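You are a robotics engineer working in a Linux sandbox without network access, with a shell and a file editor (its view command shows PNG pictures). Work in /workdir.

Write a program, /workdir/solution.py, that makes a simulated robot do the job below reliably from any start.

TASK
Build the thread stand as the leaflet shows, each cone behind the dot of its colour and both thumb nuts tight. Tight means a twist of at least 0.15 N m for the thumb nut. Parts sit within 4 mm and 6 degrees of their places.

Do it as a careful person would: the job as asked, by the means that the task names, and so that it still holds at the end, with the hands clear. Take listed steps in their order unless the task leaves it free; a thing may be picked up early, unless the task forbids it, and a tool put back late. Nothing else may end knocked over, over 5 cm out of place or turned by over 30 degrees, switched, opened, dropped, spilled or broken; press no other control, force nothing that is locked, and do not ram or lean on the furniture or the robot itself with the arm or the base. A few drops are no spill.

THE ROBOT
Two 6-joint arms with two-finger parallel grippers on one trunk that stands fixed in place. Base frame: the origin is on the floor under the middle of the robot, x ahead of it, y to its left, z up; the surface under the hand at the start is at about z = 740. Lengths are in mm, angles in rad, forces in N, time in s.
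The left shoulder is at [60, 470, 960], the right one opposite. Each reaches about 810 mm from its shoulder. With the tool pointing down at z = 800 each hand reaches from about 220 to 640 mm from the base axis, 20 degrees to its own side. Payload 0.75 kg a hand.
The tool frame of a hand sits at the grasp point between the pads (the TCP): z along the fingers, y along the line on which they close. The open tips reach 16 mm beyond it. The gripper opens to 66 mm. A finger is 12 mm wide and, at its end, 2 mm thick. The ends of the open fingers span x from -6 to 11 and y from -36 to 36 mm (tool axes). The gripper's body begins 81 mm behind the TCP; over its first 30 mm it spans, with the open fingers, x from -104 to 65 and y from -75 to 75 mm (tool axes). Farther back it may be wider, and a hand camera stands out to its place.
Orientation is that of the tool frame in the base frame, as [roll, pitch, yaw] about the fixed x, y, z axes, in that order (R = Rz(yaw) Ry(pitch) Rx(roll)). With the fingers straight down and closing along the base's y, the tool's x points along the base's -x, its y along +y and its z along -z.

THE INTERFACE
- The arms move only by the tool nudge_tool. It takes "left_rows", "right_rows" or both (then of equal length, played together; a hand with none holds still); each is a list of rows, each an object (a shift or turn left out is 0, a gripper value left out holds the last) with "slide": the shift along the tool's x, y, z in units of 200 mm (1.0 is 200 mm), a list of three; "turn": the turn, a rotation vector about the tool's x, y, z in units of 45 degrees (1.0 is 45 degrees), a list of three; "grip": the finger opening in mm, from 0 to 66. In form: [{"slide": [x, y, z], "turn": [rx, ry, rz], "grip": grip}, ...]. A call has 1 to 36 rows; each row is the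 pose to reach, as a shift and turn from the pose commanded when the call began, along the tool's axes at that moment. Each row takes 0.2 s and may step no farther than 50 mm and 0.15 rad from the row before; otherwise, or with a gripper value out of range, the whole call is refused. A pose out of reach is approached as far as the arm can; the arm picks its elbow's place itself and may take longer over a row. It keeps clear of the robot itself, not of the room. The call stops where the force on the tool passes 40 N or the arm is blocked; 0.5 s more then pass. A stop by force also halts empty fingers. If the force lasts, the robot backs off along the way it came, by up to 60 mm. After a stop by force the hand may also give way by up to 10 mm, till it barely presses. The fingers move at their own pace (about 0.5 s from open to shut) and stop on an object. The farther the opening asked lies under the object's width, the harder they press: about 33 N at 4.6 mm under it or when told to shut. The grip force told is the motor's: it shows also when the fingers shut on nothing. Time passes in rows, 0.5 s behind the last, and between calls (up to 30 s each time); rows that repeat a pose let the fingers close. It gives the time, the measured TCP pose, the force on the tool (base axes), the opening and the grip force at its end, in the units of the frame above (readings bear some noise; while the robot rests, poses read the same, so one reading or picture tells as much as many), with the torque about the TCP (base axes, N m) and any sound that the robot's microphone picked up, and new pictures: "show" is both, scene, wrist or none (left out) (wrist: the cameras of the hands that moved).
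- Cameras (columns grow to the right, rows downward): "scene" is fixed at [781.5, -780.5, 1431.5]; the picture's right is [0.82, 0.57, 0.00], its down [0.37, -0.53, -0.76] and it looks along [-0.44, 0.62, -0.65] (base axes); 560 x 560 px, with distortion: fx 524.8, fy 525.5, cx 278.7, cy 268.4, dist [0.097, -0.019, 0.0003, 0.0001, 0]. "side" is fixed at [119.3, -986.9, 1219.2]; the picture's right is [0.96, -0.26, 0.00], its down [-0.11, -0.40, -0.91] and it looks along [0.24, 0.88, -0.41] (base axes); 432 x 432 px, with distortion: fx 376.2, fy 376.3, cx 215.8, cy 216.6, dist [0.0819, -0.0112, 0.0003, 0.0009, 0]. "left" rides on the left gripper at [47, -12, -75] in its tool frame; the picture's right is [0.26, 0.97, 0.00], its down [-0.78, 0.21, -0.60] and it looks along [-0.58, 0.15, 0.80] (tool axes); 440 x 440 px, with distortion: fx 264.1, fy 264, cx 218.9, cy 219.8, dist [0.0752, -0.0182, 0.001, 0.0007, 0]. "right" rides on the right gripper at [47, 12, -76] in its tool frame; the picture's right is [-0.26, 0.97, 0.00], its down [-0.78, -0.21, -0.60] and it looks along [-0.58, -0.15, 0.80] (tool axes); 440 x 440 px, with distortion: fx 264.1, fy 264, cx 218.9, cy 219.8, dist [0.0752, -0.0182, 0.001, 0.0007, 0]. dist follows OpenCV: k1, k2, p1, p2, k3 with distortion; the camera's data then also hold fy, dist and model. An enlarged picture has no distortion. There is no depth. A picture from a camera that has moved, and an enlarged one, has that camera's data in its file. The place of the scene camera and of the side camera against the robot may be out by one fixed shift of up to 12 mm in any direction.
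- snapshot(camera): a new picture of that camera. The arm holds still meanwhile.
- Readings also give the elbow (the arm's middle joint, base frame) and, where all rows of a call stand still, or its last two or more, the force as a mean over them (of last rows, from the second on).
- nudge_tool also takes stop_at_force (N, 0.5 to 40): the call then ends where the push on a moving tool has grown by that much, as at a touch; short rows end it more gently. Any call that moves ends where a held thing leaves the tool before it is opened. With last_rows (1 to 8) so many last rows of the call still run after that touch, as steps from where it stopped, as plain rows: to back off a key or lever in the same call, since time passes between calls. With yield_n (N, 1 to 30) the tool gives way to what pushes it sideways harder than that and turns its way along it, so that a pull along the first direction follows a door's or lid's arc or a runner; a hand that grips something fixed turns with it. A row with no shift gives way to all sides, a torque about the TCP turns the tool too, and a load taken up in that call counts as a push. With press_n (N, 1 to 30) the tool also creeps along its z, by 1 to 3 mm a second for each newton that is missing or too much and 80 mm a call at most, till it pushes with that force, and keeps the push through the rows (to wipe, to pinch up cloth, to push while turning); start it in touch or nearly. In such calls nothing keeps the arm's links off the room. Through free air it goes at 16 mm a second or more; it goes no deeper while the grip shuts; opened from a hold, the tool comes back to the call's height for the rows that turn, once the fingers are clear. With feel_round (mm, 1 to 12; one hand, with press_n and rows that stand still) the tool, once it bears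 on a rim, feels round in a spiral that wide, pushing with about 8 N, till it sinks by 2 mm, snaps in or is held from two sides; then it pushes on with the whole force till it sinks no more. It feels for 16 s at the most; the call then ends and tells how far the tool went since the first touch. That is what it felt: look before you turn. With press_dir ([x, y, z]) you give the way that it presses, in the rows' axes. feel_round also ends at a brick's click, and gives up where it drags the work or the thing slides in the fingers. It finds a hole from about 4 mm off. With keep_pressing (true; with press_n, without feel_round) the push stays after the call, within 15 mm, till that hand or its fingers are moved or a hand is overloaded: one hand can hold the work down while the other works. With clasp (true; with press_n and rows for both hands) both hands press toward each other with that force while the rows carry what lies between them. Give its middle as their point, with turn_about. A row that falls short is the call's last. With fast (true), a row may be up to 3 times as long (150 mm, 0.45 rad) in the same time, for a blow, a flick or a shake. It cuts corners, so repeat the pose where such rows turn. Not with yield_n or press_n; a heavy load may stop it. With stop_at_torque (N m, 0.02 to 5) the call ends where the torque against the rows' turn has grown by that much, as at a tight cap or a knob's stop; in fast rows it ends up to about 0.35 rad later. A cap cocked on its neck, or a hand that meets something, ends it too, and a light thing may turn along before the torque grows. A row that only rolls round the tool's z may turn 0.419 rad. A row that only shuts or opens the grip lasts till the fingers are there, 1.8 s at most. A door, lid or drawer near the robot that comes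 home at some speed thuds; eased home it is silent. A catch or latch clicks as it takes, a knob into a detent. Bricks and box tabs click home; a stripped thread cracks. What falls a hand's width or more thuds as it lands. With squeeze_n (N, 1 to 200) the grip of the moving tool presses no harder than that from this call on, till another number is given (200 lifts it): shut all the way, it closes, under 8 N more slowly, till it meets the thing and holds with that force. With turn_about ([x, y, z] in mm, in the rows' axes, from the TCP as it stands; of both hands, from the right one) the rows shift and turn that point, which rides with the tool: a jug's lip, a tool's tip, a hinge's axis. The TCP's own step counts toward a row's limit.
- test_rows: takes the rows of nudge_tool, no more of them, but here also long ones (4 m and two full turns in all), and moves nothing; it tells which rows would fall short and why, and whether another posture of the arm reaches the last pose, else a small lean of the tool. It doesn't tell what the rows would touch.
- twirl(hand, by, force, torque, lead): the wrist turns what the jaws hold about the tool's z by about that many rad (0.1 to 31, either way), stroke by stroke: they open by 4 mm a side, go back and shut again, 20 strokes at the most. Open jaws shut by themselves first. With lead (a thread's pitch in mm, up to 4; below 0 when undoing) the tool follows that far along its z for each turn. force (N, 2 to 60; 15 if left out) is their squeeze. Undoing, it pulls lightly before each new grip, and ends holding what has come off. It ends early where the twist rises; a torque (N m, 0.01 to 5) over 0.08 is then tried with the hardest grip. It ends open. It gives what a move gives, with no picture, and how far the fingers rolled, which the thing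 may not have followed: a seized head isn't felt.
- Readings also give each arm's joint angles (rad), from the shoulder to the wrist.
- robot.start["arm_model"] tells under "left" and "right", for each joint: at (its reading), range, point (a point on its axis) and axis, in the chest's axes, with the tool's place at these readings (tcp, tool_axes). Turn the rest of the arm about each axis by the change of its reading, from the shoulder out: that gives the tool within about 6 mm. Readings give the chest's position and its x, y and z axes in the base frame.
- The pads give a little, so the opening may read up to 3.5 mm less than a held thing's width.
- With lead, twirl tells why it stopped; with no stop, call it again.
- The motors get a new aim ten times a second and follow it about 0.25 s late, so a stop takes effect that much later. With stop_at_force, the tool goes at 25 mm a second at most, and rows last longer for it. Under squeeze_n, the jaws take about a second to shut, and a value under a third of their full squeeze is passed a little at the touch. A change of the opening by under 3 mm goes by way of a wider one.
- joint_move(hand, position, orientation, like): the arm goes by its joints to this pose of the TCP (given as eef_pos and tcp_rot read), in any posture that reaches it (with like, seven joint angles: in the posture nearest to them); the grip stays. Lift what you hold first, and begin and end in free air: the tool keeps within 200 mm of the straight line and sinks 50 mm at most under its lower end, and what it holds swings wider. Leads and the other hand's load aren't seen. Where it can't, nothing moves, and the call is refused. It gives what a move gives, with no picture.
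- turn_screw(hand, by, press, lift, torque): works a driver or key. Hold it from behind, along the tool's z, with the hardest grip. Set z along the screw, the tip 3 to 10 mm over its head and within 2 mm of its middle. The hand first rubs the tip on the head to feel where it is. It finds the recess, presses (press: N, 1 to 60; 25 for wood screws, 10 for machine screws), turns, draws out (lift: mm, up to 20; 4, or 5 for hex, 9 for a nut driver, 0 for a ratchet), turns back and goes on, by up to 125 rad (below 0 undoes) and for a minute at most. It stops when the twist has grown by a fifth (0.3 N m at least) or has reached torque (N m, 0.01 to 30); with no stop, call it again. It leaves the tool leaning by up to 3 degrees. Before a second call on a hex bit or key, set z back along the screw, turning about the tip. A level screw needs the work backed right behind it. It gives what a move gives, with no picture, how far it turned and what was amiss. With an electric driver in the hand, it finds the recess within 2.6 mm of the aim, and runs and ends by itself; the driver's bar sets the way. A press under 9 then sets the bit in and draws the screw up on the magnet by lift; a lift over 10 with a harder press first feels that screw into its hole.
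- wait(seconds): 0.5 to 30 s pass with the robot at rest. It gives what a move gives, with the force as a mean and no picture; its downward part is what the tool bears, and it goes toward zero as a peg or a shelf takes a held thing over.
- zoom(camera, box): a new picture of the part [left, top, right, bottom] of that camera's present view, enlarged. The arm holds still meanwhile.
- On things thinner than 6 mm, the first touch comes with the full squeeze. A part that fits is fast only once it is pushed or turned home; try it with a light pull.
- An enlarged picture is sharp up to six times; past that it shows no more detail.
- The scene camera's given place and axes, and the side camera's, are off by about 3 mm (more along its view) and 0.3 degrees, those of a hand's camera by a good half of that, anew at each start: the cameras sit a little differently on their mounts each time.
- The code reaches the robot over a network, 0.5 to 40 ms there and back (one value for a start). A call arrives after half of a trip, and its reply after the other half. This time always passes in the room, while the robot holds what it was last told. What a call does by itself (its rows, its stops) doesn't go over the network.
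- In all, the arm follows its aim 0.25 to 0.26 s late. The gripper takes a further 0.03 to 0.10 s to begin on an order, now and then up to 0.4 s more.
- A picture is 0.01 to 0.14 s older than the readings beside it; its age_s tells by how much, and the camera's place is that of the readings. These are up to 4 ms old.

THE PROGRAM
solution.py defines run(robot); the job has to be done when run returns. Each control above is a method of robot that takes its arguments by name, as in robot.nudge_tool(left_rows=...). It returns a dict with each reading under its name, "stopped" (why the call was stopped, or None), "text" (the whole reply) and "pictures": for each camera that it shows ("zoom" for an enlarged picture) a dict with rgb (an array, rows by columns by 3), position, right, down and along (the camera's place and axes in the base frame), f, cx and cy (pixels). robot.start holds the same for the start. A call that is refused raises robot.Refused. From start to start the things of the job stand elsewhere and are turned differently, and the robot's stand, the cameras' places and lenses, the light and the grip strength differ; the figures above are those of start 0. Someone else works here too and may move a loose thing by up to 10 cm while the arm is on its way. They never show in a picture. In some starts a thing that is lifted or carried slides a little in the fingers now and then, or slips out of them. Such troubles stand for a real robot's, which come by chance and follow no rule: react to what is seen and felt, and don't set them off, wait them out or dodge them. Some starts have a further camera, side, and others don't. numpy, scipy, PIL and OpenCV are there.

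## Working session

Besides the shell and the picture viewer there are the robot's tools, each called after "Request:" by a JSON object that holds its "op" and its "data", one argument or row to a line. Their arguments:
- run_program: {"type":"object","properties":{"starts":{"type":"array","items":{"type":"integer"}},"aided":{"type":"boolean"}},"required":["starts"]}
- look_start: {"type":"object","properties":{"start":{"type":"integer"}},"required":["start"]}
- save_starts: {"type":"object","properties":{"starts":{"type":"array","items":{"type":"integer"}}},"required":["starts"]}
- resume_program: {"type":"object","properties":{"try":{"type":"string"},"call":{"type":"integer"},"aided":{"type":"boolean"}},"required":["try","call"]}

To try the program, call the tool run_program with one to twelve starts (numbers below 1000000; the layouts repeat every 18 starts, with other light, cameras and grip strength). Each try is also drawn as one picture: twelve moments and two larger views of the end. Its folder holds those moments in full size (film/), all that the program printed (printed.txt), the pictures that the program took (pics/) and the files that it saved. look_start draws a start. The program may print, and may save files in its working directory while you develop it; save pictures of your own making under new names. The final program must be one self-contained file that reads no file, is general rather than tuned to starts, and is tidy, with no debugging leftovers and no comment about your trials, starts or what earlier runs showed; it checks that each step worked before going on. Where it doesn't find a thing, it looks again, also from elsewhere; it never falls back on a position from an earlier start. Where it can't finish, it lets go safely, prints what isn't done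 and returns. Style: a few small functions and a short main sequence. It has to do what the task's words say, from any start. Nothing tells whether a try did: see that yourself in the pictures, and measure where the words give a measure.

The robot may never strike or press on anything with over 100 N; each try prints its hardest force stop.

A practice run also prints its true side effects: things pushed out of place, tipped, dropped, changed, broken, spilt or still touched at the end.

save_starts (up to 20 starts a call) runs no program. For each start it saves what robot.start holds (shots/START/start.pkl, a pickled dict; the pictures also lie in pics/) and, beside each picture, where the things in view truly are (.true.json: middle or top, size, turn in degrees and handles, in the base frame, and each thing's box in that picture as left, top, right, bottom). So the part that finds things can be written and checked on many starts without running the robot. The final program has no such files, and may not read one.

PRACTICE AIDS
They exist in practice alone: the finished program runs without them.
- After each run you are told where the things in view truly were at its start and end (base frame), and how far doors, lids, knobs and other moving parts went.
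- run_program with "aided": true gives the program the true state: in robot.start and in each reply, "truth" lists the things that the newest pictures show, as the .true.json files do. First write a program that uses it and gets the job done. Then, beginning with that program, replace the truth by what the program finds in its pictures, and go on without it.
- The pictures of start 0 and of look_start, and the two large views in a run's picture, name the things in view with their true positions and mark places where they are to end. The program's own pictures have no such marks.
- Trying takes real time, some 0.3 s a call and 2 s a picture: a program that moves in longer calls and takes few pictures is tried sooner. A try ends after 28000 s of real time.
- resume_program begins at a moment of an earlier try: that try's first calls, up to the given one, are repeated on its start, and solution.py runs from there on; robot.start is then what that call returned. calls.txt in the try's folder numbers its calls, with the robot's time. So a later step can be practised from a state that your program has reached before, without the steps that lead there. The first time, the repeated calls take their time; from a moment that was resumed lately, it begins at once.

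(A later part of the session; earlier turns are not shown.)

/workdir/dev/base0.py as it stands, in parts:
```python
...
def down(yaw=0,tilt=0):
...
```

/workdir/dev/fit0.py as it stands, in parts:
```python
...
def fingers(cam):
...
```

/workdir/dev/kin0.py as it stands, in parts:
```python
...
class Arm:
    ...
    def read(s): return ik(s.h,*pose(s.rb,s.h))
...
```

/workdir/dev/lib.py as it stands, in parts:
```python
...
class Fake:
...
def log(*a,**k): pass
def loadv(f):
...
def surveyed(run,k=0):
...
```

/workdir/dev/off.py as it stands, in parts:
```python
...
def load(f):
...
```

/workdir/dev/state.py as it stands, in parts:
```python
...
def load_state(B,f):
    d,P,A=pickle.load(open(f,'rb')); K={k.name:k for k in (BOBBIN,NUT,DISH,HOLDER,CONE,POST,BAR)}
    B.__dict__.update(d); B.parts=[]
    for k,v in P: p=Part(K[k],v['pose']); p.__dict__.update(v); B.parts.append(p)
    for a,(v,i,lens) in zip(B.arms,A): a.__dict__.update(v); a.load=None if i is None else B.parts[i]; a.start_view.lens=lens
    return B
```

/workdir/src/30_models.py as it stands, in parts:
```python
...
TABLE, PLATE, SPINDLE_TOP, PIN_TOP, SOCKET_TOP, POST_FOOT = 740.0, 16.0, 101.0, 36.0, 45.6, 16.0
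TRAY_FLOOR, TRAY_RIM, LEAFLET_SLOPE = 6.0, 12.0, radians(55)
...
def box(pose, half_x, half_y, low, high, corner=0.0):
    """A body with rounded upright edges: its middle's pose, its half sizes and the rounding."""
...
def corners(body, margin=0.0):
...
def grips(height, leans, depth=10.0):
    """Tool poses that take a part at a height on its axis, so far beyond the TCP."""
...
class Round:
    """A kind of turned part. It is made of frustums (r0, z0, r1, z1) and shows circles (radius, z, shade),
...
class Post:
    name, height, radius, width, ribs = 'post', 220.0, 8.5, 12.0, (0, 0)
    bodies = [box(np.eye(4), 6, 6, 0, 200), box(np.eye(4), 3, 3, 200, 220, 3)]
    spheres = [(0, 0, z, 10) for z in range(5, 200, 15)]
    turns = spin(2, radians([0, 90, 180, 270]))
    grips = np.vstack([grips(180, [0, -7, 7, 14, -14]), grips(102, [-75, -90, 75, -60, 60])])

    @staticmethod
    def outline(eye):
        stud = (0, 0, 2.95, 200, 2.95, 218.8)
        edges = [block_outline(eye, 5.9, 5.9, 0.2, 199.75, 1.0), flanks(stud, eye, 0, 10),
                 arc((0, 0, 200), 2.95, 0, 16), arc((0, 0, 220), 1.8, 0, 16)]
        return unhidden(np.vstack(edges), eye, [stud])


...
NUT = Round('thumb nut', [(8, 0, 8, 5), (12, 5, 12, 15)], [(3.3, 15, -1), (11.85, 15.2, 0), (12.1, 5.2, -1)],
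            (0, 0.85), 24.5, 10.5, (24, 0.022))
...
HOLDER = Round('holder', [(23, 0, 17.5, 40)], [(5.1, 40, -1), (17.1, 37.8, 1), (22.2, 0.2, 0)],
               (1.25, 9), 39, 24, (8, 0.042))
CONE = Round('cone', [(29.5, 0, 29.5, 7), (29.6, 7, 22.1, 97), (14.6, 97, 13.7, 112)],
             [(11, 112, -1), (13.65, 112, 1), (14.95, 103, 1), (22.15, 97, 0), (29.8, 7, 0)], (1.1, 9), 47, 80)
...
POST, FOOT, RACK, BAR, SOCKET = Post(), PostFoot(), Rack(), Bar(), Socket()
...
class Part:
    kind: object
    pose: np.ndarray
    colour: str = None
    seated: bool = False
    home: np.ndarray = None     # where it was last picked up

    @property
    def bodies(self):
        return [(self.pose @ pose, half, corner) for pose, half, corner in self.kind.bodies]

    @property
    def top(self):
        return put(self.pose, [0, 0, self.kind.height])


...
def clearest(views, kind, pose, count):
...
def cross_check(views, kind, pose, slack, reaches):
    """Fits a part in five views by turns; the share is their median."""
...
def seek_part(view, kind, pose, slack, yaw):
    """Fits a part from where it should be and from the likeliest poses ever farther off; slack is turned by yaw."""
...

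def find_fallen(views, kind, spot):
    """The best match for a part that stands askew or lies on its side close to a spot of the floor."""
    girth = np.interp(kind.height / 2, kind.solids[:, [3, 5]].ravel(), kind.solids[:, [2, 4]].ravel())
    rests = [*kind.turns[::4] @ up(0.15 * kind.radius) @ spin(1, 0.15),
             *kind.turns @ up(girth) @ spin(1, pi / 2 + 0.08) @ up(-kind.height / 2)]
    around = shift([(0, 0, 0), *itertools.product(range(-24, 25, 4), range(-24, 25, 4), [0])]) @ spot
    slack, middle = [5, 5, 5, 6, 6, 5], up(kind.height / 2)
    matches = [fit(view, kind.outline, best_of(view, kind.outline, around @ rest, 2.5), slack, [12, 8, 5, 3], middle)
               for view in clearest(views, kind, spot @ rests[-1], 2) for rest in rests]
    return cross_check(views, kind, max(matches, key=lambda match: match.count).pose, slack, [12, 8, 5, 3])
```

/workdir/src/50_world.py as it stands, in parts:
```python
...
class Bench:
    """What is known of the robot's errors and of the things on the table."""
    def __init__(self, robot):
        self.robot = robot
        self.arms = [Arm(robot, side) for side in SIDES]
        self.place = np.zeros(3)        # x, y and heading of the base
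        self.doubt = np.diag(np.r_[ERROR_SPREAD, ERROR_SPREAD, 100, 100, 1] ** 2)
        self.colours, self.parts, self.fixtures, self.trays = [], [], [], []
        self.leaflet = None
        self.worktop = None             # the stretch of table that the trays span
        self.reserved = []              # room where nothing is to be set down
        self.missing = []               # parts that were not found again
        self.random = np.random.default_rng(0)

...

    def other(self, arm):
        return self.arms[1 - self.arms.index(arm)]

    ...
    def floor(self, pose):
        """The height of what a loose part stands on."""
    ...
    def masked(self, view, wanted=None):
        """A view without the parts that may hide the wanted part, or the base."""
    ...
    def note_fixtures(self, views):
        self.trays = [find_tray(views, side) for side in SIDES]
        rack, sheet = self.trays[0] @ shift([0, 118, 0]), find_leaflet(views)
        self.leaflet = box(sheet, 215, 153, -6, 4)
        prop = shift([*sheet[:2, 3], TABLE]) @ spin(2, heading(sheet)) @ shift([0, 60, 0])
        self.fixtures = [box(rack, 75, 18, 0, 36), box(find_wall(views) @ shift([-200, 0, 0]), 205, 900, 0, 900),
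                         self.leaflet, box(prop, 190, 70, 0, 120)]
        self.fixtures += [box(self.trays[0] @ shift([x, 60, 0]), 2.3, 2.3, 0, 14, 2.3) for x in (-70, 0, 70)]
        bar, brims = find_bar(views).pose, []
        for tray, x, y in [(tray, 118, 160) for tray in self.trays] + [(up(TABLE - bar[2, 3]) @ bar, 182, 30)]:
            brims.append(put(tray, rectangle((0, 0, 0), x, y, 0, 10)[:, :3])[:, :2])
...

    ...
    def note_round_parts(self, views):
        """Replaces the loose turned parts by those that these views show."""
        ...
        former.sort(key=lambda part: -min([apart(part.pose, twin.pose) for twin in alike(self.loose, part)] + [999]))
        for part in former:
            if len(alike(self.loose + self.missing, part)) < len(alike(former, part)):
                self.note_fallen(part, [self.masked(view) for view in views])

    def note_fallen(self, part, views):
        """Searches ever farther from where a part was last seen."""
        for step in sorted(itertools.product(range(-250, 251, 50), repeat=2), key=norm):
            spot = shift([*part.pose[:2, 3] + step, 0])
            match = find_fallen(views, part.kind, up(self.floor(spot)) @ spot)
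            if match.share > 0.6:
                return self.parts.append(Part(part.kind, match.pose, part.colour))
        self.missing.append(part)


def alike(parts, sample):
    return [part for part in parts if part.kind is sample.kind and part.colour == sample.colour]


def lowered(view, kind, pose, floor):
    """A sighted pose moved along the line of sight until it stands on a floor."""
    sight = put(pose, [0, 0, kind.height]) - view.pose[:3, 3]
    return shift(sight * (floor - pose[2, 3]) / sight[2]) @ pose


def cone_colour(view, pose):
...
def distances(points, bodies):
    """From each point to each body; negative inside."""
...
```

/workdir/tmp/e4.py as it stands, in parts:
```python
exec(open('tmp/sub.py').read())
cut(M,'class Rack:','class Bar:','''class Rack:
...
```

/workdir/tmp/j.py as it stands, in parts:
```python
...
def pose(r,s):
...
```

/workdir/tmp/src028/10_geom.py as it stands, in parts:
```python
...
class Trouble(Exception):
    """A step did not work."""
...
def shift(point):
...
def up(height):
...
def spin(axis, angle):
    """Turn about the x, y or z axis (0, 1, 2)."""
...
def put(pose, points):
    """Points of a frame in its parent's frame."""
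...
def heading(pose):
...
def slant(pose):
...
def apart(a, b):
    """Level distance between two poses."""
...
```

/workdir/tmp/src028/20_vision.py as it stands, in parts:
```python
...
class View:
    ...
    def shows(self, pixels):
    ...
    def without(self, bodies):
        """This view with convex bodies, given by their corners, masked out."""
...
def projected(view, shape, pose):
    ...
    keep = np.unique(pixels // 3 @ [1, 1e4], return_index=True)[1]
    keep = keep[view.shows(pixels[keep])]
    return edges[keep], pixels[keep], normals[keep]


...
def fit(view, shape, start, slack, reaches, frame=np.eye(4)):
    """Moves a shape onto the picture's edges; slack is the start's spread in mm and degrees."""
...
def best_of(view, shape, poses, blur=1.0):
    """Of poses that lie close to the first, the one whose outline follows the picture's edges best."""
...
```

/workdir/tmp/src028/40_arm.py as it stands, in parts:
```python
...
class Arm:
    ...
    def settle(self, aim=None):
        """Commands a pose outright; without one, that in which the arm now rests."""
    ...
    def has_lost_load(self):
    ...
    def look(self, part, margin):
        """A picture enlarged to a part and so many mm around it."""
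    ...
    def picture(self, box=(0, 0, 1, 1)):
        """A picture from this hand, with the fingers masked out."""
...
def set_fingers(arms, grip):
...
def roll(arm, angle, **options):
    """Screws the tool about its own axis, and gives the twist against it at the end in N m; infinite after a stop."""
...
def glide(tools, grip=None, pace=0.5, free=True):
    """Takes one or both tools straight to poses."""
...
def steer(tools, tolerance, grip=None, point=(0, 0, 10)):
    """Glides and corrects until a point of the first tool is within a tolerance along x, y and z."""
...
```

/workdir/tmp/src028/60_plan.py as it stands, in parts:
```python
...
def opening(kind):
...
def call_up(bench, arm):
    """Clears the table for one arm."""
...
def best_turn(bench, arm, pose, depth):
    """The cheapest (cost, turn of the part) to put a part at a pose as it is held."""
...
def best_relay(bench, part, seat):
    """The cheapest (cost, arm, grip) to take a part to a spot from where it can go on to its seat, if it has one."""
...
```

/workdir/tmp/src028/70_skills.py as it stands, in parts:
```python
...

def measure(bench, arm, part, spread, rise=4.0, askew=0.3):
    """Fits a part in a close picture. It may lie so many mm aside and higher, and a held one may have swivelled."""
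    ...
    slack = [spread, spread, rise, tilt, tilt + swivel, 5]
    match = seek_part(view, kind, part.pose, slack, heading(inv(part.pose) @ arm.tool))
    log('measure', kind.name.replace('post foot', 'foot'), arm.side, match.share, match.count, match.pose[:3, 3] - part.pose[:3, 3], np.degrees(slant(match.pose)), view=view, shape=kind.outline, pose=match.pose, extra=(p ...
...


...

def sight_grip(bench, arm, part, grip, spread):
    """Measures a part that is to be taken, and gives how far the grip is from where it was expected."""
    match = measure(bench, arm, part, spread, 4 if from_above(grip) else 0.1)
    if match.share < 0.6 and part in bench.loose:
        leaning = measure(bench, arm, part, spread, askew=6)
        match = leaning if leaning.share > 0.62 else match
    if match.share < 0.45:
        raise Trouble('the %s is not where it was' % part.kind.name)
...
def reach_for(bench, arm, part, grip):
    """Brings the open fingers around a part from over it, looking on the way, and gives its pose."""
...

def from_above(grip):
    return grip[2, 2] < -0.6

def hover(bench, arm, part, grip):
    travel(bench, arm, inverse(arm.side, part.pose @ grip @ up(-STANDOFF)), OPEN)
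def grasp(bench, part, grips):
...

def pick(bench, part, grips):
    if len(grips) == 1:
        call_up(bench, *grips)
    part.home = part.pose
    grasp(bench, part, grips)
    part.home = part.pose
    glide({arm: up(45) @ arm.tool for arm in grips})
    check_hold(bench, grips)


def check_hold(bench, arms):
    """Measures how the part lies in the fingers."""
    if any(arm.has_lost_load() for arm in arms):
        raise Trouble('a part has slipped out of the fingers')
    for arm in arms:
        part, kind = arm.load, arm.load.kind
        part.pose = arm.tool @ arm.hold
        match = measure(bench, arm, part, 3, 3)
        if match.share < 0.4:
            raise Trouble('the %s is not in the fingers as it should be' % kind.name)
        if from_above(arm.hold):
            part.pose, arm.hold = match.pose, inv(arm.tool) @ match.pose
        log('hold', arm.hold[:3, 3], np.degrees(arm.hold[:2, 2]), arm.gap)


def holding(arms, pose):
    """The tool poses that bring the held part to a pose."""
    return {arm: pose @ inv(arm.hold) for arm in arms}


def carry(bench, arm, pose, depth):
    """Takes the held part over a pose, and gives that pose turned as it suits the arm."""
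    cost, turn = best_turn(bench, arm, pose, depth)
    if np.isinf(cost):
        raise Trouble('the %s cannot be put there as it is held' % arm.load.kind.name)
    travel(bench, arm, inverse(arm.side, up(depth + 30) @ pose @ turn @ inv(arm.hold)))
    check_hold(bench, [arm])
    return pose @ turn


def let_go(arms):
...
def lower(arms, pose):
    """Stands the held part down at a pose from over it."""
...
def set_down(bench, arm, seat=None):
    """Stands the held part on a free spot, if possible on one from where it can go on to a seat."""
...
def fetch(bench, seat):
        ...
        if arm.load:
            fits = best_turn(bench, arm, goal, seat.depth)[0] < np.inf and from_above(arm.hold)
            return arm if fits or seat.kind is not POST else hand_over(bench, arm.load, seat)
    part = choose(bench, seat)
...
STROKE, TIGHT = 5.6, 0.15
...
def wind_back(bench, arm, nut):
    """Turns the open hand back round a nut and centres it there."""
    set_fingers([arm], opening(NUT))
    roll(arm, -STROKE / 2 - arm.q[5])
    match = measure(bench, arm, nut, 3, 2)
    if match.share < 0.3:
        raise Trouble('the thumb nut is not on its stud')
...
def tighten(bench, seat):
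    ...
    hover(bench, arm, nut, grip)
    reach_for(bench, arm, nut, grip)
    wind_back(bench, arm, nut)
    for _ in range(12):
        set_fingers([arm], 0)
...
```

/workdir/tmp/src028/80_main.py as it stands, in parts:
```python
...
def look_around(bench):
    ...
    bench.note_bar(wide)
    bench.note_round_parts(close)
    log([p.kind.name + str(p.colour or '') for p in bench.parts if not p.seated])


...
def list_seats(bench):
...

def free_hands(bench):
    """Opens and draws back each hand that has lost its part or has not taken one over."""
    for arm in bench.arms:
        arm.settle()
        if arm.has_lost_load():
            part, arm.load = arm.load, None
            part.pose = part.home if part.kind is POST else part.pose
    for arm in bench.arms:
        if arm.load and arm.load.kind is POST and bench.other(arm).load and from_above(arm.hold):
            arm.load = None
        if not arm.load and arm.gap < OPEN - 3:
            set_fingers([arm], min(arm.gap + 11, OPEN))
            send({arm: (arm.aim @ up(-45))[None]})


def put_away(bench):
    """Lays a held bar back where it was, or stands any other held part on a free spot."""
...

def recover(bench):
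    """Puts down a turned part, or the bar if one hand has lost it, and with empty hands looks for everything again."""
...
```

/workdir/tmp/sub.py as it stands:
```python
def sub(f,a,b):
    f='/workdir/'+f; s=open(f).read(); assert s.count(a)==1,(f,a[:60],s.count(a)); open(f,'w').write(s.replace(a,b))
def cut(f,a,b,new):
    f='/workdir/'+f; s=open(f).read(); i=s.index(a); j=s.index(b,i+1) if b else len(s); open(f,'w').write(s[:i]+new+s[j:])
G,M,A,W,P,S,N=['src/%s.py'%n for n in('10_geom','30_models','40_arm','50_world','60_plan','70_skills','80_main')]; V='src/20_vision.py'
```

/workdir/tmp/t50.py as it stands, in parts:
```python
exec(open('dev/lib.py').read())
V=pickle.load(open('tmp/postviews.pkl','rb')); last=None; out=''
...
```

```bash
cd /workdir && cat > tmp/e5.py <<'E'
exec(open('tmp/sub.py').read())
sub(V,"    keep = keep[view.shows(pixels[keep])]\n","    keep = keep[view.shows(pixels[keep])] if len(keep) else keep\n")
E
python3 tmp/e5.py; python3 tmp/t50.py; ls runs/028_start5/state*
```

```text
start45 | 92(-1,-2,2) 100(-0,-0,-1) | 99(0,0,1) 100(-0,-0,-0) home96@1/up50@26 | 100(-0,-1,0) 99(0,1,1) home99@1/up60@39
start47 | 98(0,-0,1) 100(-0,0,-0) home94@1/up100@14 | 99(-0,1,1) 99(1,0,0) home97@1/up63@39
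start48 | 94(-1,4,2) 100(-0,-0,-1) home97@1/up70@24 | 100(-0,0,-0) 100(0,1,0) home98@0/up97@1
start49 | 99(1,-4,1) 99(-1,-1,-0) home98@1/up52@31 | 96(-0,-2,1) 95(1,1,-0) home100@0/up83@22
start55 | 98(-0,1,0) 100(-0,-0,-2) home95@2/up89@12 | 100(1,1,-0) 99(1,0,0) home95@1/up79@25
start59 | 99(-0,-3,2) 100(-1,-0,-1) home98@1/up95@12 | 100(1,-1,2) 100(1,1,0) home100@1/up70@44
start60 | 99(0,7,3) 100(-0,-0,-2) home98@1/up58@25 | 100(-0,2,-1) 100(1,0,1) home100@1/up66@31
start64 | 96(-1,2,1) 99(-0,-0,-1) home98@1/up78@19 | 100(-1,-1,1) 100(1,-1,-0) home94@0/up64@34
start70 | 99(-0,3,2) 100(-1,-1,-1) home95@4/up48@35 | 100(2,2,0) 100(1,-0,1) home100@1/up60@38
start3/ | 98(1,2,3) 98(-1,-1,-0) home97@2/up84@26 home92@2/up70@20
start72 | 96(1,-4,3) 100(0,0,-2) home100@1/up76@22 | 99(1,-1,1) 99(1,0,0) home90@1/up62@39
start73 | 97(-0,3,2) 100(0,-0,-1) 99(-0,-0,0) 100(0,-0,-0) home100@1/up77@28 | 100(0,1,0) 100(-0,2,0) home100@1/up60@40
start78 | 96(-1,4,3) 100(0,-0,-1) home100@1/up97@11 | 100(-1,-0,-0) 100(0,1,0) home100@1/up69@35
start80 | 99(1,-1,3) 100(1,0,-2) 98(0,-0,1) home100@1/up88@22 | 100(2,-1,0) 100(0,1,-0) home99@1/up81@19
start81 | 95(-0,-2,2) 100(0,-0,-1) home99@1/up57@18 | 99(-0,-1,0) 99(1,-0,0) home98@1/up84@19
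start82 | 97(-2,2,1) 99(-0,-0,-1) home100@2/up50@35 | 100(-0,-0,0) 100(0,1,0) home99@1/up61@44
start84 | 98(-3,3,0) 98(-1,-0,-0) home85@2/up85@21 | 100(-2,1,-0) 99(1,-0,0) home96@0/up84@10
start85 | 98(1,-4,3) 99(-0,-0,-1) 100(0,0,-0) home100@1/up95@7 | 100(1,-2,1) 100(1,1,1) home100@1/up67@45
start87 | 98(-1,-0,0) 99(-1,-0,-0) 99(1,0,-1) home72@14/up99@37
start88 | 99(-1,1,1) 98(-0,-0,-1) home100@2/up93@22 | 100(-0,-1,0) 99(1,1,0) home99@1/up61@39
runs/028_start5/state552.pkl
```

```bash
cd /workdir && cat > tmp/e6.py <<'E'
exec(open('tmp/sub.py').read())
# posts
sub(M,"""    bodies = [box(np.eye(4), 6, 6, 0, 200), box(np.eye(4), 3, 3, 200, 220, 3)]
""","""    solids = np.array([(0, 0, 6, 0, 6, 200)])
    bodies = [box(np.eye(4), 6, 6, 0, 200), box(np.eye(4), 3, 3, 200, 220, 3)]
""")
sub(M,"grips(102, [-75, -90, 75, -60, 60])])","grips(102, [-75, -90, 75, -60, 60]), grips(102, [-80, 80], 13)])")
cut(M,'def find_fallen(',None,'''def find_fallen(views, kind, spot):
    """The best match for a part that stands askew or lies on its side close to a spot of the floor."""
    (_, _, r0, z0, r1, z1), middle = max(kind.solids, key=lambda solid: solid[5] - solid[3]), up(kind.height / 2)
    lying = Round.turns @ up((r0 + r1) / 2) @ spin(1, pi / 2 + (r0 - r1) / (z1 - z0)) @ inv(middle)
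    rests = [np.eye(4), *Round.turns[::4] @ up(0.15 * kind.radius) @ spin(1, 0.15), *lying]
    around = shift([(0, 0, 0), *itertools.product(range(-24, 25, 4), range(-24, 25, 4), [0])]) @ spot
    slack, reaches = [5, 5, 5, 6, 6, 5], [12, 8, 5, 3]
    matches = [fit(view, kind.outline, best_of(view, kind.outline, around @ rest, 2.5), slack, reaches, middle)
               for view in clearest(views, kind, spot @ rests[-1], 2) for rest in rests]
    return cross_check(views, kind, max(matches, key=lambda match: match.count).pose, slack, reaches)


''')
cut(W,'    def note_fallen(','def alike(','''    def note_fallen(self, part, views):
        """Searches ever farther from the way along which a part was carried."""
        home = part.pose if part.home is None else part.home
        spots = shift(home[:3, 3] * [1, 1, 0] + [*itertools.product(range(-600, 601, 50), range(-900, 901, 50), [0])])
        for spot in spots[np.argsort(1.1 * apart(spots, home) + apart(spots, part.pose))[:130]]:
            match = find_fallen(views, part.kind, up(self.floor(spot)) @ spot)
            if match.share > 0.6:
                return self.parts.append(Part(part.kind, match.pose, part.colour))
        self.missing.append(part)


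''')
sub(W,"        self.leaflet = None\n","        self.leaflet = self.rack = None\n")
sub(W,"""        self.leaflet = box(sheet, 215, 153, -6, 4)
""","""        self.leaflet, self.rack = box(sheet, 215, 153, -6, 4), box(rack, 75, 18, 0, TRAY_FLOOR + RACK.height)
""")
sub(W,"self.fixtures = [box(rack, 75, 18, 0, 36), box(","self.fixtures = [self.rack, box(")
sub(W,'''    def other(self, arm):''','''    def in_rack(self, part):
        return part.kind is POST and distances(part.pose[None, :3, 3], [self.rack]).min() < 0 and slant(part.pose) < 0.2

    def other(self, arm):''')
cut(S,'def measure(',"    match = seek_part(",'''def sideways(kind, grip):
    """Whether a post is gripped across, so that the hand's camera sees neither of its ends well."""
    return kind is POST and grip[2, 2] > -0.6


def measure(bench, arm, part, spread, rise=4.0, askew=0.3):
    """Fits a part in a close picture. It may lie so many mm aside and higher, and a held one may have swivelled."""
    kind, size, other = part.kind, part.kind.height + part.kind.radius, bench.other(arm)
    tilt, swivel = askew + size / 130, 200 / (size + 30) * (arm.load is part)
    hidden = arm.load.bodies if arm.load not in (None, part) and kind is not FOOT else []
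    if kind is POST and other.load is part:
        tilt, hidden = 2.5 * tilt, other.bodies
    if kind is POST and part.pose[2, 3] < TABLE + SOCKET_TOP - 10:
        hidden.append(box(part.pose, 6, 6, 0, 30))
    view = bench.masked(arm.look(part, spread + 8), part).without([corners(body, 2) for body in hidden])
    slack = [spread, spread, rise, tilt, tilt + swivel, 5]
    if not arm.load and sideways(kind, inv(part.pose) @ arm.tool):
        slack = [0.1, spread, 0.1, tilt, 0.1, 1]
''')
cut(S,'def sight_grip(',"    if match.share < 0.6 and",'''def sight_grip(bench, arm, part, grip, spread):
    """Measures a part that is to be taken, and gives how far the grip is from where it was expected."""
    by_rack = sideways(part.kind, grip) and bench.in_rack(part)
    match = measure(bench, arm, Part(RACK, part.pose) if by_rack else part, spread)
''')
cut(S,'def from_above(','def hover(','')
cut(S,'def pick(','def holding(','''def pick(bench, part, grips):
    """Grasps and lifts a part; one that lies goes higher, as it may swing down."""
    arm = next(iter(grips))
    if len(grips) == 1:
        call_up(bench, arm)
    part.home, racked = part.pose, bench.in_rack(part)
    grasp(bench, part, grips)
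    part.home = part.pose
    glide({arm: up(45 + 40 * slant(part.home)) @ arm.tool for arm in grips})
    if racked:
        stayed, rose = (measure(bench, arm, Part(RACK, pose), 4, askew=3) for pose in (part.home, part.pose))
        if rose.share > max(stayed.share, 0.7) and rose.pose[2, 3] > part.home[2, 3] + 22:
            lower([arm], part.home)
            raise Trouble('the post sticks in its rack')
    check_hold(bench, grips)


def find_swung(arm):
    """The best match for a held part that has swung far round between the fingertips."""
    view, kind, pivot = arm.picture(), arm.load.kind, arm.tool @ up(10)
    poses = pivot @ spin(1, radians(np.arange(-90, 91, 5))) @ inv(pivot) @ arm.load.pose
    matches = (fit(view, kind.outline, pose, [3, 1, 3, 2, 5, 2], [14, 9, 5, 3], inv(pose) @ pivot) for pose in poses)
    return max(matches, key=lambda match: match.share * min(match.count, 80))


def check_hold(bench, arms):
    """Measures how the part lies in the fingers."""
    if any(arm.has_lost_load() for arm in arms):
        raise Trouble('a part has slipped out of the fingers')
    for arm in arms:
        part, kind = arm.load, arm.load.kind
        part.pose = arm.tool @ arm.hold
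        match = measure(bench, arm, part, 3, 3)
        if match.share < 0.6 and len(arms) == 1 and kind is not POST:
            swung = find_swung(arm)
            log('swung', swung.share, swung.count, np.degrees(slant(swung.pose)))
            match = swung if swung.share > max(0.6, match.share + 0.2) else match
        if match.share < 0.4:
            raise Trouble('the %s is not in the fingers as it should be' % kind.name)
        if not sideways(kind, arm.hold):
            part.pose, arm.hold = match.pose, inv(arm.tool) @ match.pose
        log('hold', arm.hold[:3, 3], np.degrees(arm.hold[:2, 2]), arm.gap)


''')
sub(S,"""            fits = best_turn(bench, arm, goal, seat.depth)[0] < np.inf and from_above(arm.hold)
""","""            fits = best_turn(bench, arm, goal, seat.depth)[0] < np.inf and not sideways(seat.kind, arm.hold)
""")
sub(S,'''    set_fingers([arm], opening(NUT))
    roll(arm, -STROKE / 2 - arm.q[5])
''','''    set_fingers([arm], opening(NUT))
    steer({arm: up(4) @ nut.pose @ spin(2, heading(arm.tool)) @ NUT.grips[0]}, 3)
    roll(arm, -STROKE / 2 - arm.q[5])
''')
sub(S,'''    reach_for(bench, arm, nut, grip)
    wind_back(bench, arm, nut)
''','''    nut.pose = shift(reach_for(bench, arm, nut, grip)[:3, 3])
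    wind_back(bench, arm, nut)
''')
cut(N,'def free_hands(',"        if not arm.load and arm.gap",'''def free_hands(bench):
    """Opens and draws back each hand that has lost its part or has not taken one over."""
    for arm in bench.arms:
        arm.settle()
        if arm.has_lost_load():
            part, arm.load = arm.load, None
            if part.kind is POST and not bench.other(arm).load:
                bench.parts.remove(part)
                bench.missing.append(part)
    for arm in bench.arms:
        if arm.load and arm.load.kind is POST and bench.other(arm).load and not sideways(POST, arm.hold):
            arm.load = None
''')
E
python3 tmp/e6.py; grep -n from_above src/*; ls runs/028_start5/state*; cat > tmp/t51.py <<'E'
exec(open('dev/lib.py').read())
B=load_state(Bench(Fake(0)),'runs/028_start5/state653.pkl')
p=[p for p in B.loose if p.colour=='blue'][0]; print(put(p.pose,[0,0,56]),p.pose[:3,2])
seat=[s for s in list_seats(B) if s.colour=='blue'][0]
def show(p,seat):
    t=time.time(); c,arm,g=best_relay(B,p,seat); return '%.0f'%c+('' if arm is None else '%s%.0f'%(arm.side[0],np.degrees(np.arctan2(-g[2,0],-g[2,2]))))
print(show(p,seat))
B.parts.remove(p)
for kind in (CONE,HOLDER):
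    seat=[s for s in list_seats(B) if s.kind is kind][0]; B.parts=[q for q in B.parts if not(q.kind is kind and q.seated)]
    (_, _, r0, z0, r1, z1), middle = max(kind.solids, key=lambda solid: solid[5] - solid[3]), up(kind.height / 2)
    for xy in ((400,330),(330,420),(450,-200),(560,180)):
        spot=shift([*xy,0]); spot=up(B.floor(spot))@spot; s=''
        for yaw in range(0,360,45):
            q=Part(kind,spot@spin(2,radians(yaw))@up((r0+r1)/2)@spin(1,pi/2+(r0-r1)/(z1-z0))@inv(middle)); B.parts.append(q); s+=' '+show(q,seat); B.parts.remove(q)
        print(kind.name,xy,s,flush=True)
E
time python3 tmp/t51.py
```

```text
runs/028_start5/state552.pkl
runs/028_start5/state653.pkl
[386.36  16.44 781.32] [0.86 0.5  0.11]
25l84
cone (400, 330)  26l84 35l84 21l60 7l-40 7l-40 10l-50 9l-40 20l50
cone (330, 420)  24l84 20l-60 14l-60 9l-40 22l-70 7l-40 7l-40 10l-40
cone (450, -200)  inf 27r72 18r-70 5r-30 6r-40 6r-40 9r-40 38r84
cone (560, 180)  inf inf inf 18l-70 22l72 inf 39l84 inf
holder (400, 330)  inf inf 27l60 13l50 8l-40 10l-50 10l-50 inf
holder (330, 420)  inf 27l60 10l-50 12l-50 inf 10l-40 7l-40 12l50
holder (450, -200)  inf inf 28r60 13r-40 6r-40 8r-40 16r-40 inf
holder (560, 180)  inf inf inf inf inf inf inf inf
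real	1m40.771s
user	1m22.419s
sys	0m17.796s
```

```bash
cd /workdir && cat > tmp/t52.py <<'E'
exec(open('dev/lib.py').read())
for R in ('027_start12','026_start45','026_start55','026_start60','025_start32','025_start44'):
    B,wide,close=surveyed(R); B.note_round_parts(close); s=R
    for p in B.parts[:2]:
        B.parts.remove(p); t=time.time(); m=find_fallen([B.masked(v) for v in close],POST,shift(p.pose[:3,3])); B.parts.append(p)
        s+=' %.2f %s slant %.0f yaw %.0f %.0fs'%(m.share,np.round((m.pose-p.pose)[:3,3]),np.degrees(slant(m.pose)),np.degrees(heading(inv(p.pose)@m.pose)),time.time()-t)
    print(s,flush=True)
E
python3 tmp/t52.py
```

```text
027_start12 0.88 [ 1.  1. -3.] slant 0 yaw 88 1s 0.83 [ 2.  3. -2.] slant 1 yaw 92 1s
026_start45 0.37 [ 3. -8. -3.] slant 2 yaw 88 1s 0.00 [-6. 17. -2.] slant 11 yaw 92 1s
026_start55 0.57 [18.  0. -4.] slant 4 yaw 89 1s 0.79 [ 6.  2. -1.] slant 2 yaw 91 1s
026_start60 0.68 [  6.  -7. -11.] slant 2 yaw 143 1s 0.77 [4. 2. 2.] slant 1 yaw 92 1s
025_start32 0.40 [ -3. -13.  -1.] slant 4 yaw 89 1s 0.00 [ 10. -17.   3.] slant 6 yaw 91 1s
025_start44 0.00 [18. -3.  7.] slant 3 yaw 89 1s 0.80 [ 9. -1.  1.] slant 3 yaw 87 1s
```

```bash
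cd /workdir && awk '$1>=915 && $1<=962' runs/028_start3/out.txt | grep -v steer | cut -c1-100; python3 tmp/mont.py tmp/a.png 4 380 $(ls runs/028_start3/m09[12]*.jpg | tail -8)
```

```text
916 772s measure post right 0.85 35 [-0.9 -2.6 -2. ] 6.11
916 772s hold [-98.1 0.3 36.2] [55.3 -0.2] 11.20
918 774s DROP post @
919 774s measure post right 0.84 37 [-2.2 -1.9 -0.6] 6.58
919 774s hold [-98.1 0.3 36.2] [55.3 -0.2] 11.20
921 778s measure post right 0.94 31 [-4.8 -7.9 -4.3] 3.81
921 778s hold [-98.1 0.3 36.2] [55.3 -0.2] 11.20
923 780s measure post left 0.49 67 [3.1 2.7 2.7] 2.79
926 783s measure post left 0.58 81 [-4.1 2.9 -1.6] 3.44
928 784s measure post left 0.50 74 [-2.6 -0.4 -4.3] 2.81
934 791s gap 0.00
934 791s TROUBLE the fingers missed the post @persist>fit_on>fetch>hand_over>grasp
938 794s plan right 104.59 -75.00 189.93 7.00 [300. 60. 900.]
938 794s travel 99.00 1 7 7
940 795s measure post right 0.80 33 [-6.4 -9.5 1.5] 8.19
940 795s hold [-98.1 0.3 36.2] [55.3 -0.2] 11.20
942 796s measure post left 0.54 84 [ 1.1 5.8 -5.7] 1.24
944 798s measure post left 0.59 86 [-1.1 -1. -2.2] 0.16
947 802s gap 0.00
947 802s TROUBLE the fingers missed the post @persist>fit_on>fetch>hand_over>grasp
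951 805s plan right 104.59 -75.00 189.93 7.00 [300. 60. 900.]
951 805s travel 99.00 1 7 7
953 806s measure post right 0.83 34 [-5.4 -8.4 -2.9] 8.66
953 806s hold [-98.1 0.3 36.2] [55.3 -0.2] 11.20
955 807s measure post left 0.54 84 [ 0.3 7. -4. ] 1.15
957 809s measure post left 0.56 85 [-0.3 -0.8 -5.8] 0.59
962 815s gap 0.00
962 815s TROUBLE the fingers missed the post @persist>fit_on>fetch>hand_over>grasp
```

View /workdir/tmp/a.png

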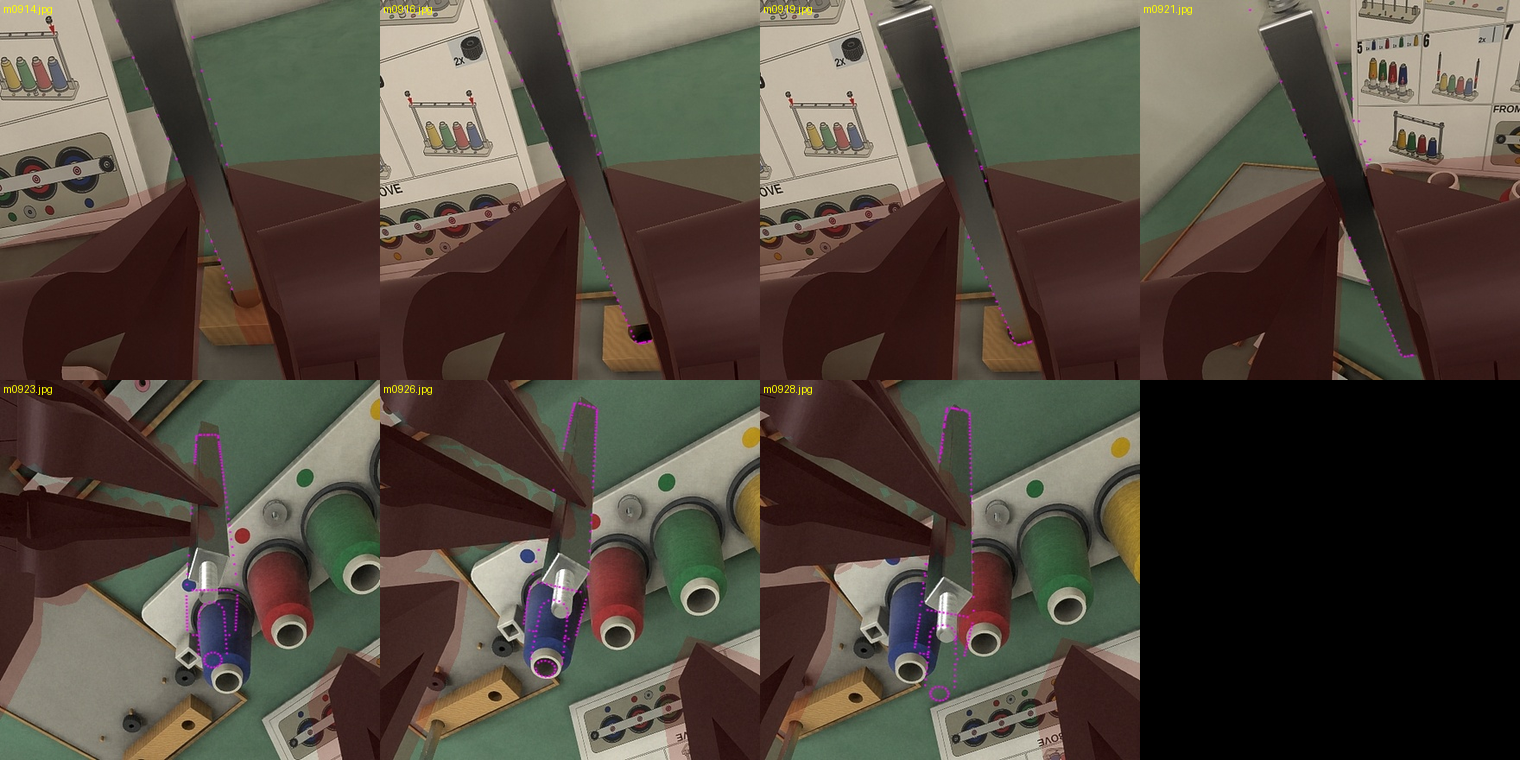

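```bash
cd /workdir && cat > tmp/t53.py <<'E'
exec(open('dev/lib.py').read())
for R in sorted(glob.glob('runs/02[68]*')):
    s=''
    for f in sorted(glob.glob(R+'/v*.pkl')):
        h=pickle.load(open(f,'rb'))
        if h[0].startswith('measure post left') and h[3][4]==12:
            v=loadv(f); start,tool,base,held,spread,rise=v.extra
            for rise,t in ((4,5),(15,5)):
                m=seek_part(v,POST,start,[12,12,rise,t,t,5],heading(inv(start)@tool)); s+=' %.0f@%.0f'%(100*m.share,(m.pose-start)[2,3])
            s+=' |'
    print(R[9:],s,flush=True)
for R in ('027_start12','026_start45','026_start55','026_start60','025_start32','025_start44'):
    B,wide,close=surveyed(R); s=R
    for p in B.parts[:2]:
        for d in (0,40):
            q=shift([d,0,0])@p.pose; m=cross_check([v.without([corners(B.rack,2)]) for v in close],POST,q,[4,4,.1,.3,.3,2],[12,8,5,3]); s+=' %.2f@%.0f'%(m.share,apart(m.pose,q))
        s+=' |'
    print(s)
E
python3 tmp/t53.py
```

```text
start45  70@-1 78@0 |
start47  67@1 80@3 |
start48  74@-3 45@16 |
start49  83@2 81@2 |
start51 
start54 
start55  82@-0 83@-0 |
start59  69@3 70@2 |
start60  86@-2 63@-6 |
start62 
start64  86@-3 86@-3 |
start70  86@-1 84@-1 |
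start3  49@1 85@-51 | 58@-5 83@-50 | 50@-4 60@-23 | 55@-4 78@-51 | 55@-2 85@-51 |
start5 
start72  85@1 85@1 |
start73  75@1 84@0 |
start78  81@-2 34@8 |
start80  85@-2 85@-1 |
start81  84@-2 86@-3 |
start82  86@-2 80@-3 |
start84  82@-1 81@-1 |
start85  82@2 73@2 |
start87 
start88  76@-2 76@-2 |Traceback (most recent call last):
  File "/workdir/tmp/t53.py", line 16, in <module>
    q=shift([d,0,0])@p.pose; m=cross_check([v.without([corners(B.rack,2)]) for v in close],POST,q,[4,4,.1,.3,.3,2],[12,8,5,3]); s+=' %.2f@%.0f'%(m.share,apart(m.pose,q))
                                                       ~~~~~~~^^^^^^^^^^
  File "/workdir/src/30_models.py", line 19, in corners
    pose, half, corner = body
    ^^^^^^^^^^^^^^^^^^
TypeError: cannot unpack non-iterable NoneType object
```

```bash
cd /workdir && sed -i 's/^    for a,(v,i,lens) in zip(B.arms,A)/    B.rack=B.rack or (B.fixtures[0] if B.trays else None)\n&/' dev/state.py && cat > tmp/t54.py <<'E'
exec(open('dev/lib.py').read())
for R in ('027_start12','026_start45','026_start55','026_start60','025_start32','025_start44','025_start36','026_start54'):
    B,wide,close=surveyed(R); s=R
    for p in B.parts[:2]:
        for d in (0,-60):
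            q=shift([d,0,0])@p.pose; m=cross_check([v.without([corners(B.rack,2)]) for v in wide+close],POST,q,[4,4,.1,.3,.3,2],[12,8,5,3]); s+=' %.2f@%.0f'%(m.share,apart(m.pose,q))
        s+=' |'
    print(s)
E
python3 tmp/t54.py
```

```text
027_start12 0.88@2 0.00@0 | 0.89@2 0.00@0 |
026_start45 0.88@1 0.00@0 | 0.81@1 0.00@0 |
026_start55 0.87@1 0.00@0 | 0.82@1 0.00@0 |
026_start60 0.93@4 0.00@0 | 0.90@2 0.00@0 |
025_start32 0.84@1 0.00@0 | 0.85@1 0.00@0 |
025_start44 0.79@2 0.00@0 | 0.78@1 0.00@0 |
025_start36 0.80@3 0.00@0 | 0.81@0 0.00@0 |
026_start54 0.86@2 0.00@0 | 0.83@2 0.00@0 |
```

```bash
cd /workdir && cat > tmp/e7.py <<'E'
exec(open('tmp/sub.py').read())
sub(S,'''    if match.share < 0.6 and part in bench.loose:
        leaning = measure(bench, arm, part, spread, askew=6)
        match = leaning if leaning.share > 0.62 else match
''','''    if match.share < 0.62 and not by_rack:
        wider = measure(bench, arm, part, spread, **({'rise': 15} if part.kind is POST else {'askew': 6}))
        match = wider if wider.share > 0.62 else match
''')
cut(W,"        for part in former:\n            if len(alike(self.loose + self.missing",'def alike(','''        for part in former:
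            if len(alike(self.loose + self.missing, part)) < len(alike(former, part)):
                (self.parts if self.search(part, views) else self.missing).append(part)

    def note_posts(self, views):
        """Checks that the loose posts are where they last rested, and else searches for them."""
        views = [view.without([corners(self.rack, 2)]) for view in views]
        for post in (part for part in self.parts if part.kind is POST and not part.seated):
            match = cross_check(views, POST, post.home, [4, 4, 0.1, 0.3, 0.3, 2], [12, 8, 5, 3])
            post.pose = find_ends(views, post.pose) if match.share < 0.5 and self.search(post, views) else match.pose

    def search(self, part, views):
        """Looks for a fallen part ever farther from the way along which it was carried; true if it is found."""
        views = [self.masked(view) for view in views]
        spots = shift([*itertools.product(range(200, 801, 50), range(-700, 701, 50), [0])])
        for spot in spots[np.argsort(apart(spots, part.home) + apart(spots, part.pose))[:130]]:
            match = find_fallen(views, part.kind, up(self.floor(spot)) @ spot)
            if match.share > 0.6:
                part.pose = part.home = match.pose
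                return True
        return False


''')
sub(M,'''    home: np.ndarray = None     # where it was last picked up
''','''
    def __post_init__(self):
        self.home = self.pose       # where it last rested
''')
s=open(M).read().rstrip('\n')+'''


def find_ends(views, pose):
    """The best of a lying post's poses along its own axis, either way round."""
    poses = (pose @ up(110) @ spin(1, [0, pi])[:, None] @ up(np.arange(-222, 3, 8))).reshape(-1, 4, 4)
    matches = (cross_check(views, POST, pose, [1, 1, 4, 1, 1, 1], [10, 5, 3]) for pose in poses)
    return max(matches, key=lambda match: match.share).pose


'''
open(M,'w').write(s)
sub(N,'''            part, arm.load = arm.load, None
            if part.kind is POST and not bench.other(arm).load:
                bench.parts.remove(part)
                bench.missing.append(part)
''','''            arm.load = None
''')
sub(N,'''    bench.note_round_parts(close)
''','''    bench.note_round_parts(close)
    bench.note_posts(wide + close)
''')
cut(N,'def put_away(','def recover(','''def lay_back(arms, height):
    """Lays the bar down. If it hangs from one hand, that hand sinks on an arc round the bar's free end."""
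    home, end = arms[0].load.home, np.sign(inv(arms[0].hold)[0, 3]) * (len(arms) == 1)
    heights = np.linspace(height, 36, 2 + int(abs(height) / 40))
    spans = np.sqrt((312 ** 2 - (heights + 12) ** 2).clip(0))
    poses = home @ shift(np.outer(spans - spans[0], [end, 0, 0]))
    for pose in up(heights) @ poses:
        glide(holding(arms, pose), free=False)
    lower(arms, poses[-1])


def put_away(bench):
    """Lays a held bar back, or stands any other held part on a free spot."""
    arms = [arm for arm in bench.arms if arm.load]
    if not arms:
        return
    part, pose = arms[0].load, arms[0].tool @ arms[0].hold
    if bench.floor(pose) == TABLE + PLATE:
        clear = TABLE + (POST_FOOT + 240 if part.kind in (BAR, NUT) else SPINDLE_TOP + 20)
        glide({arm: up(np.clip(clear - pose[2, 3], 0, 110)) @ arm.tool for arm in arms}, free=False)
    if part.kind is BAR:
        lay_back(arms, (arms[0].tool @ arms[0].hold - part.home)[2, 3])
    else:
        set_down(bench, arms[0])


''')
E
python3 tmp/e7.py; sed -i 's/p.__dict__.update(v); B.parts/p.__dict__.update({a:b for a,b in v.items() if b is not None}); B.parts/' dev/state.py; awk '$1>=828 && $1<=850' runs/028_start81/out.txt | grep -v steer | cut -c1-100; python3 tmp/calls.py 028_start81 left 835 846 | cut -c1-150;  python3 tmp/calls.py 028_start81 right 835 846 | cut -c1-150
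```

```text
833 720s gap 21.80 22.20
834 720s measure guide bar right 0.79 185 [-1. -0.1 -1. ] 0.07
834 720s hold [-132.8 0.4 50. ] [-15. 5.8] 21.80
835 720s measure guide bar left 0.80 183 [-0.5 -1.2 0.1] 0.97
835 720s hold [-136.8 1.6 46.9] [-14.2 -12. ] 22.20
836 722s TROUBLE a part has slipped out of the fingers @persist>fit_bar>lift_bar>pick>pick>check_hol
849 736s locate right 1.00 111
835 zoom
836 nudge 5 722.3 [220.7, 169.3, 812.6] [ 0.91  0.26  0.    2.18  0.46  0.71 -0.99] [-0.5, -1.1, -8.6] 21.4 
837 joint 0 723.0 [220.6, 168.9, 813.1] [ 0.91  0.26  0.    2.18  0.46  0.71 -1.  ] [0.1, -0.5, 1.7] 21.4 stopped (right hand): the held thing left th
838 joint 0 723.8 [220.6, 168.9, 813.1] [ 0.91  0.26  0.    2.18  0.46  0.71 -1.  ] [-0.1, 0.5, -1.6] 21.4 
839 nudge 0 724.7 [220.6, 168.9, 813.1] [ 0.91  0.26  0.    2.18  0.46  0.71 -1.  ] [-0.1, -0.1, -0.8] 21.4 
840 nudge 0 725.4 [220.6, 168.9, 813.1] [ 0.91  0.26  0.    2.18  0.46  0.71 -1.  ] [-1.0, 1.0, -0.9] 21.4 
841 nudge 2 726.4 [219.7, 167.1, 812.3] [ 0.92  0.27  0.    2.17  0.46  0.71 -0.98] [-5.3, 5.5, 2.2] 21.4 
842 nudge 2 727.3 [219.7, 165.4, 805.0] [ 0.92  0.29  0.    2.18  0.48  0.69 -1.02] [1.9, -2.1, 4.5] 21.4 
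843 nudge 4 728.7 [216.5, 164.8, 766.5] [ 0.92  0.4   0.    2.18  0.57  0.59 -1.14] [-0.4, 1.3, 7.3] 21.4 
844 nudge 2 729.6 [216.3, 164.4, 766.3] [ 0.92  0.4   0.    2.18  0.58  0.59 -1.14] [1.2, -3.0, -2.7] 21.4 
845 nudge 1 730.5 [216.5, 164.8, 766.2] [ 0.92  0.4   0.    2.18  0.57  0.59 -1.13] [2.7, -3.1, -2.5] 33.4 
846 nudge 5 732.1 [228.4, 178.9, 812.9] [ 0.87  0.26  0.    2.19  0.45  0.72 -1.03] [-0.5, -1.0, -8.1] 33.4 
835 zoom
836 nudge 5 722.3 [238.6, -123.6, 823.3] [ 0.96  0.3   0.    2.07  0.44  0.65 -0.98] [-0.2, 1.2, -6.9] 0.0 
837 joint 0 723.0 [238.8, -123.6, 823.3] [ 0.96  0.3   0.    2.07  0.44  0.65 -0.98] [3.1, 1.7, 0.0] 0.0 stopped (right hand): the held thing left the
838 joint 0 723.8 [238.8, -123.6, 823.3] [ 0.96  0.3   0.    2.07  0.44  0.65 -0.98] [2.7, 2.0, 0.7] 0.0 
839 nudge 1 724.7 [238.1, -124.1, 823.3] [ 0.96  0.3   0.    2.07  0.44  0.65 -0.97] [-2.6, -3.4, 0.1] 10.9 
840 nudge 1 725.4 [239.1, -137.6, 860.6] [ 0.94  0.19  0.    2.07  0.39  0.78 -0.93] [1.0, 0.3, -5.1] 10.9 
841 nudge 0 726.4 [238.9, -138.1, 861.1] [ 0.94  0.19  0.    2.07  0.38  0.78 -0.93] [1.1, 2.6, -6.4] 10.9 
842 nudge 0 727.3 [239.0, -138.1, 861.3] [ 0.94  0.19  0.    2.07  0.38  0.78 -0.93] [0.7, 1.9, -6.5] 10.9 
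843 nudge 0 728.7 [239.1, -138.0, 861.6] [ 0.94  0.19  0.    2.07  0.38  0.78 -0.93] [1.1, 3.1, -5.5] 10.9 
844 nudge 0 729.6 [239.2, -137.9, 861.8] [ 0.94  0.19  0.    2.07  0.38  0.78 -0.93] [1.5, 1.9, -5.2] 10.9 
845 nudge 0 730.5 [239.2, -137.8, 861.8] [ 0.94  0.19  0.    2.07  0.38  0.78 -0.93] [1.7, 2.2, -5.2] 10.9 
846 nudge 0 732.1 [239.3, -137.7, 862.1] [ 0.94  0.19  0.    2.07  0.38  0.78 -0.93] [1.6, 2.4, -5.7] 10.9 
```

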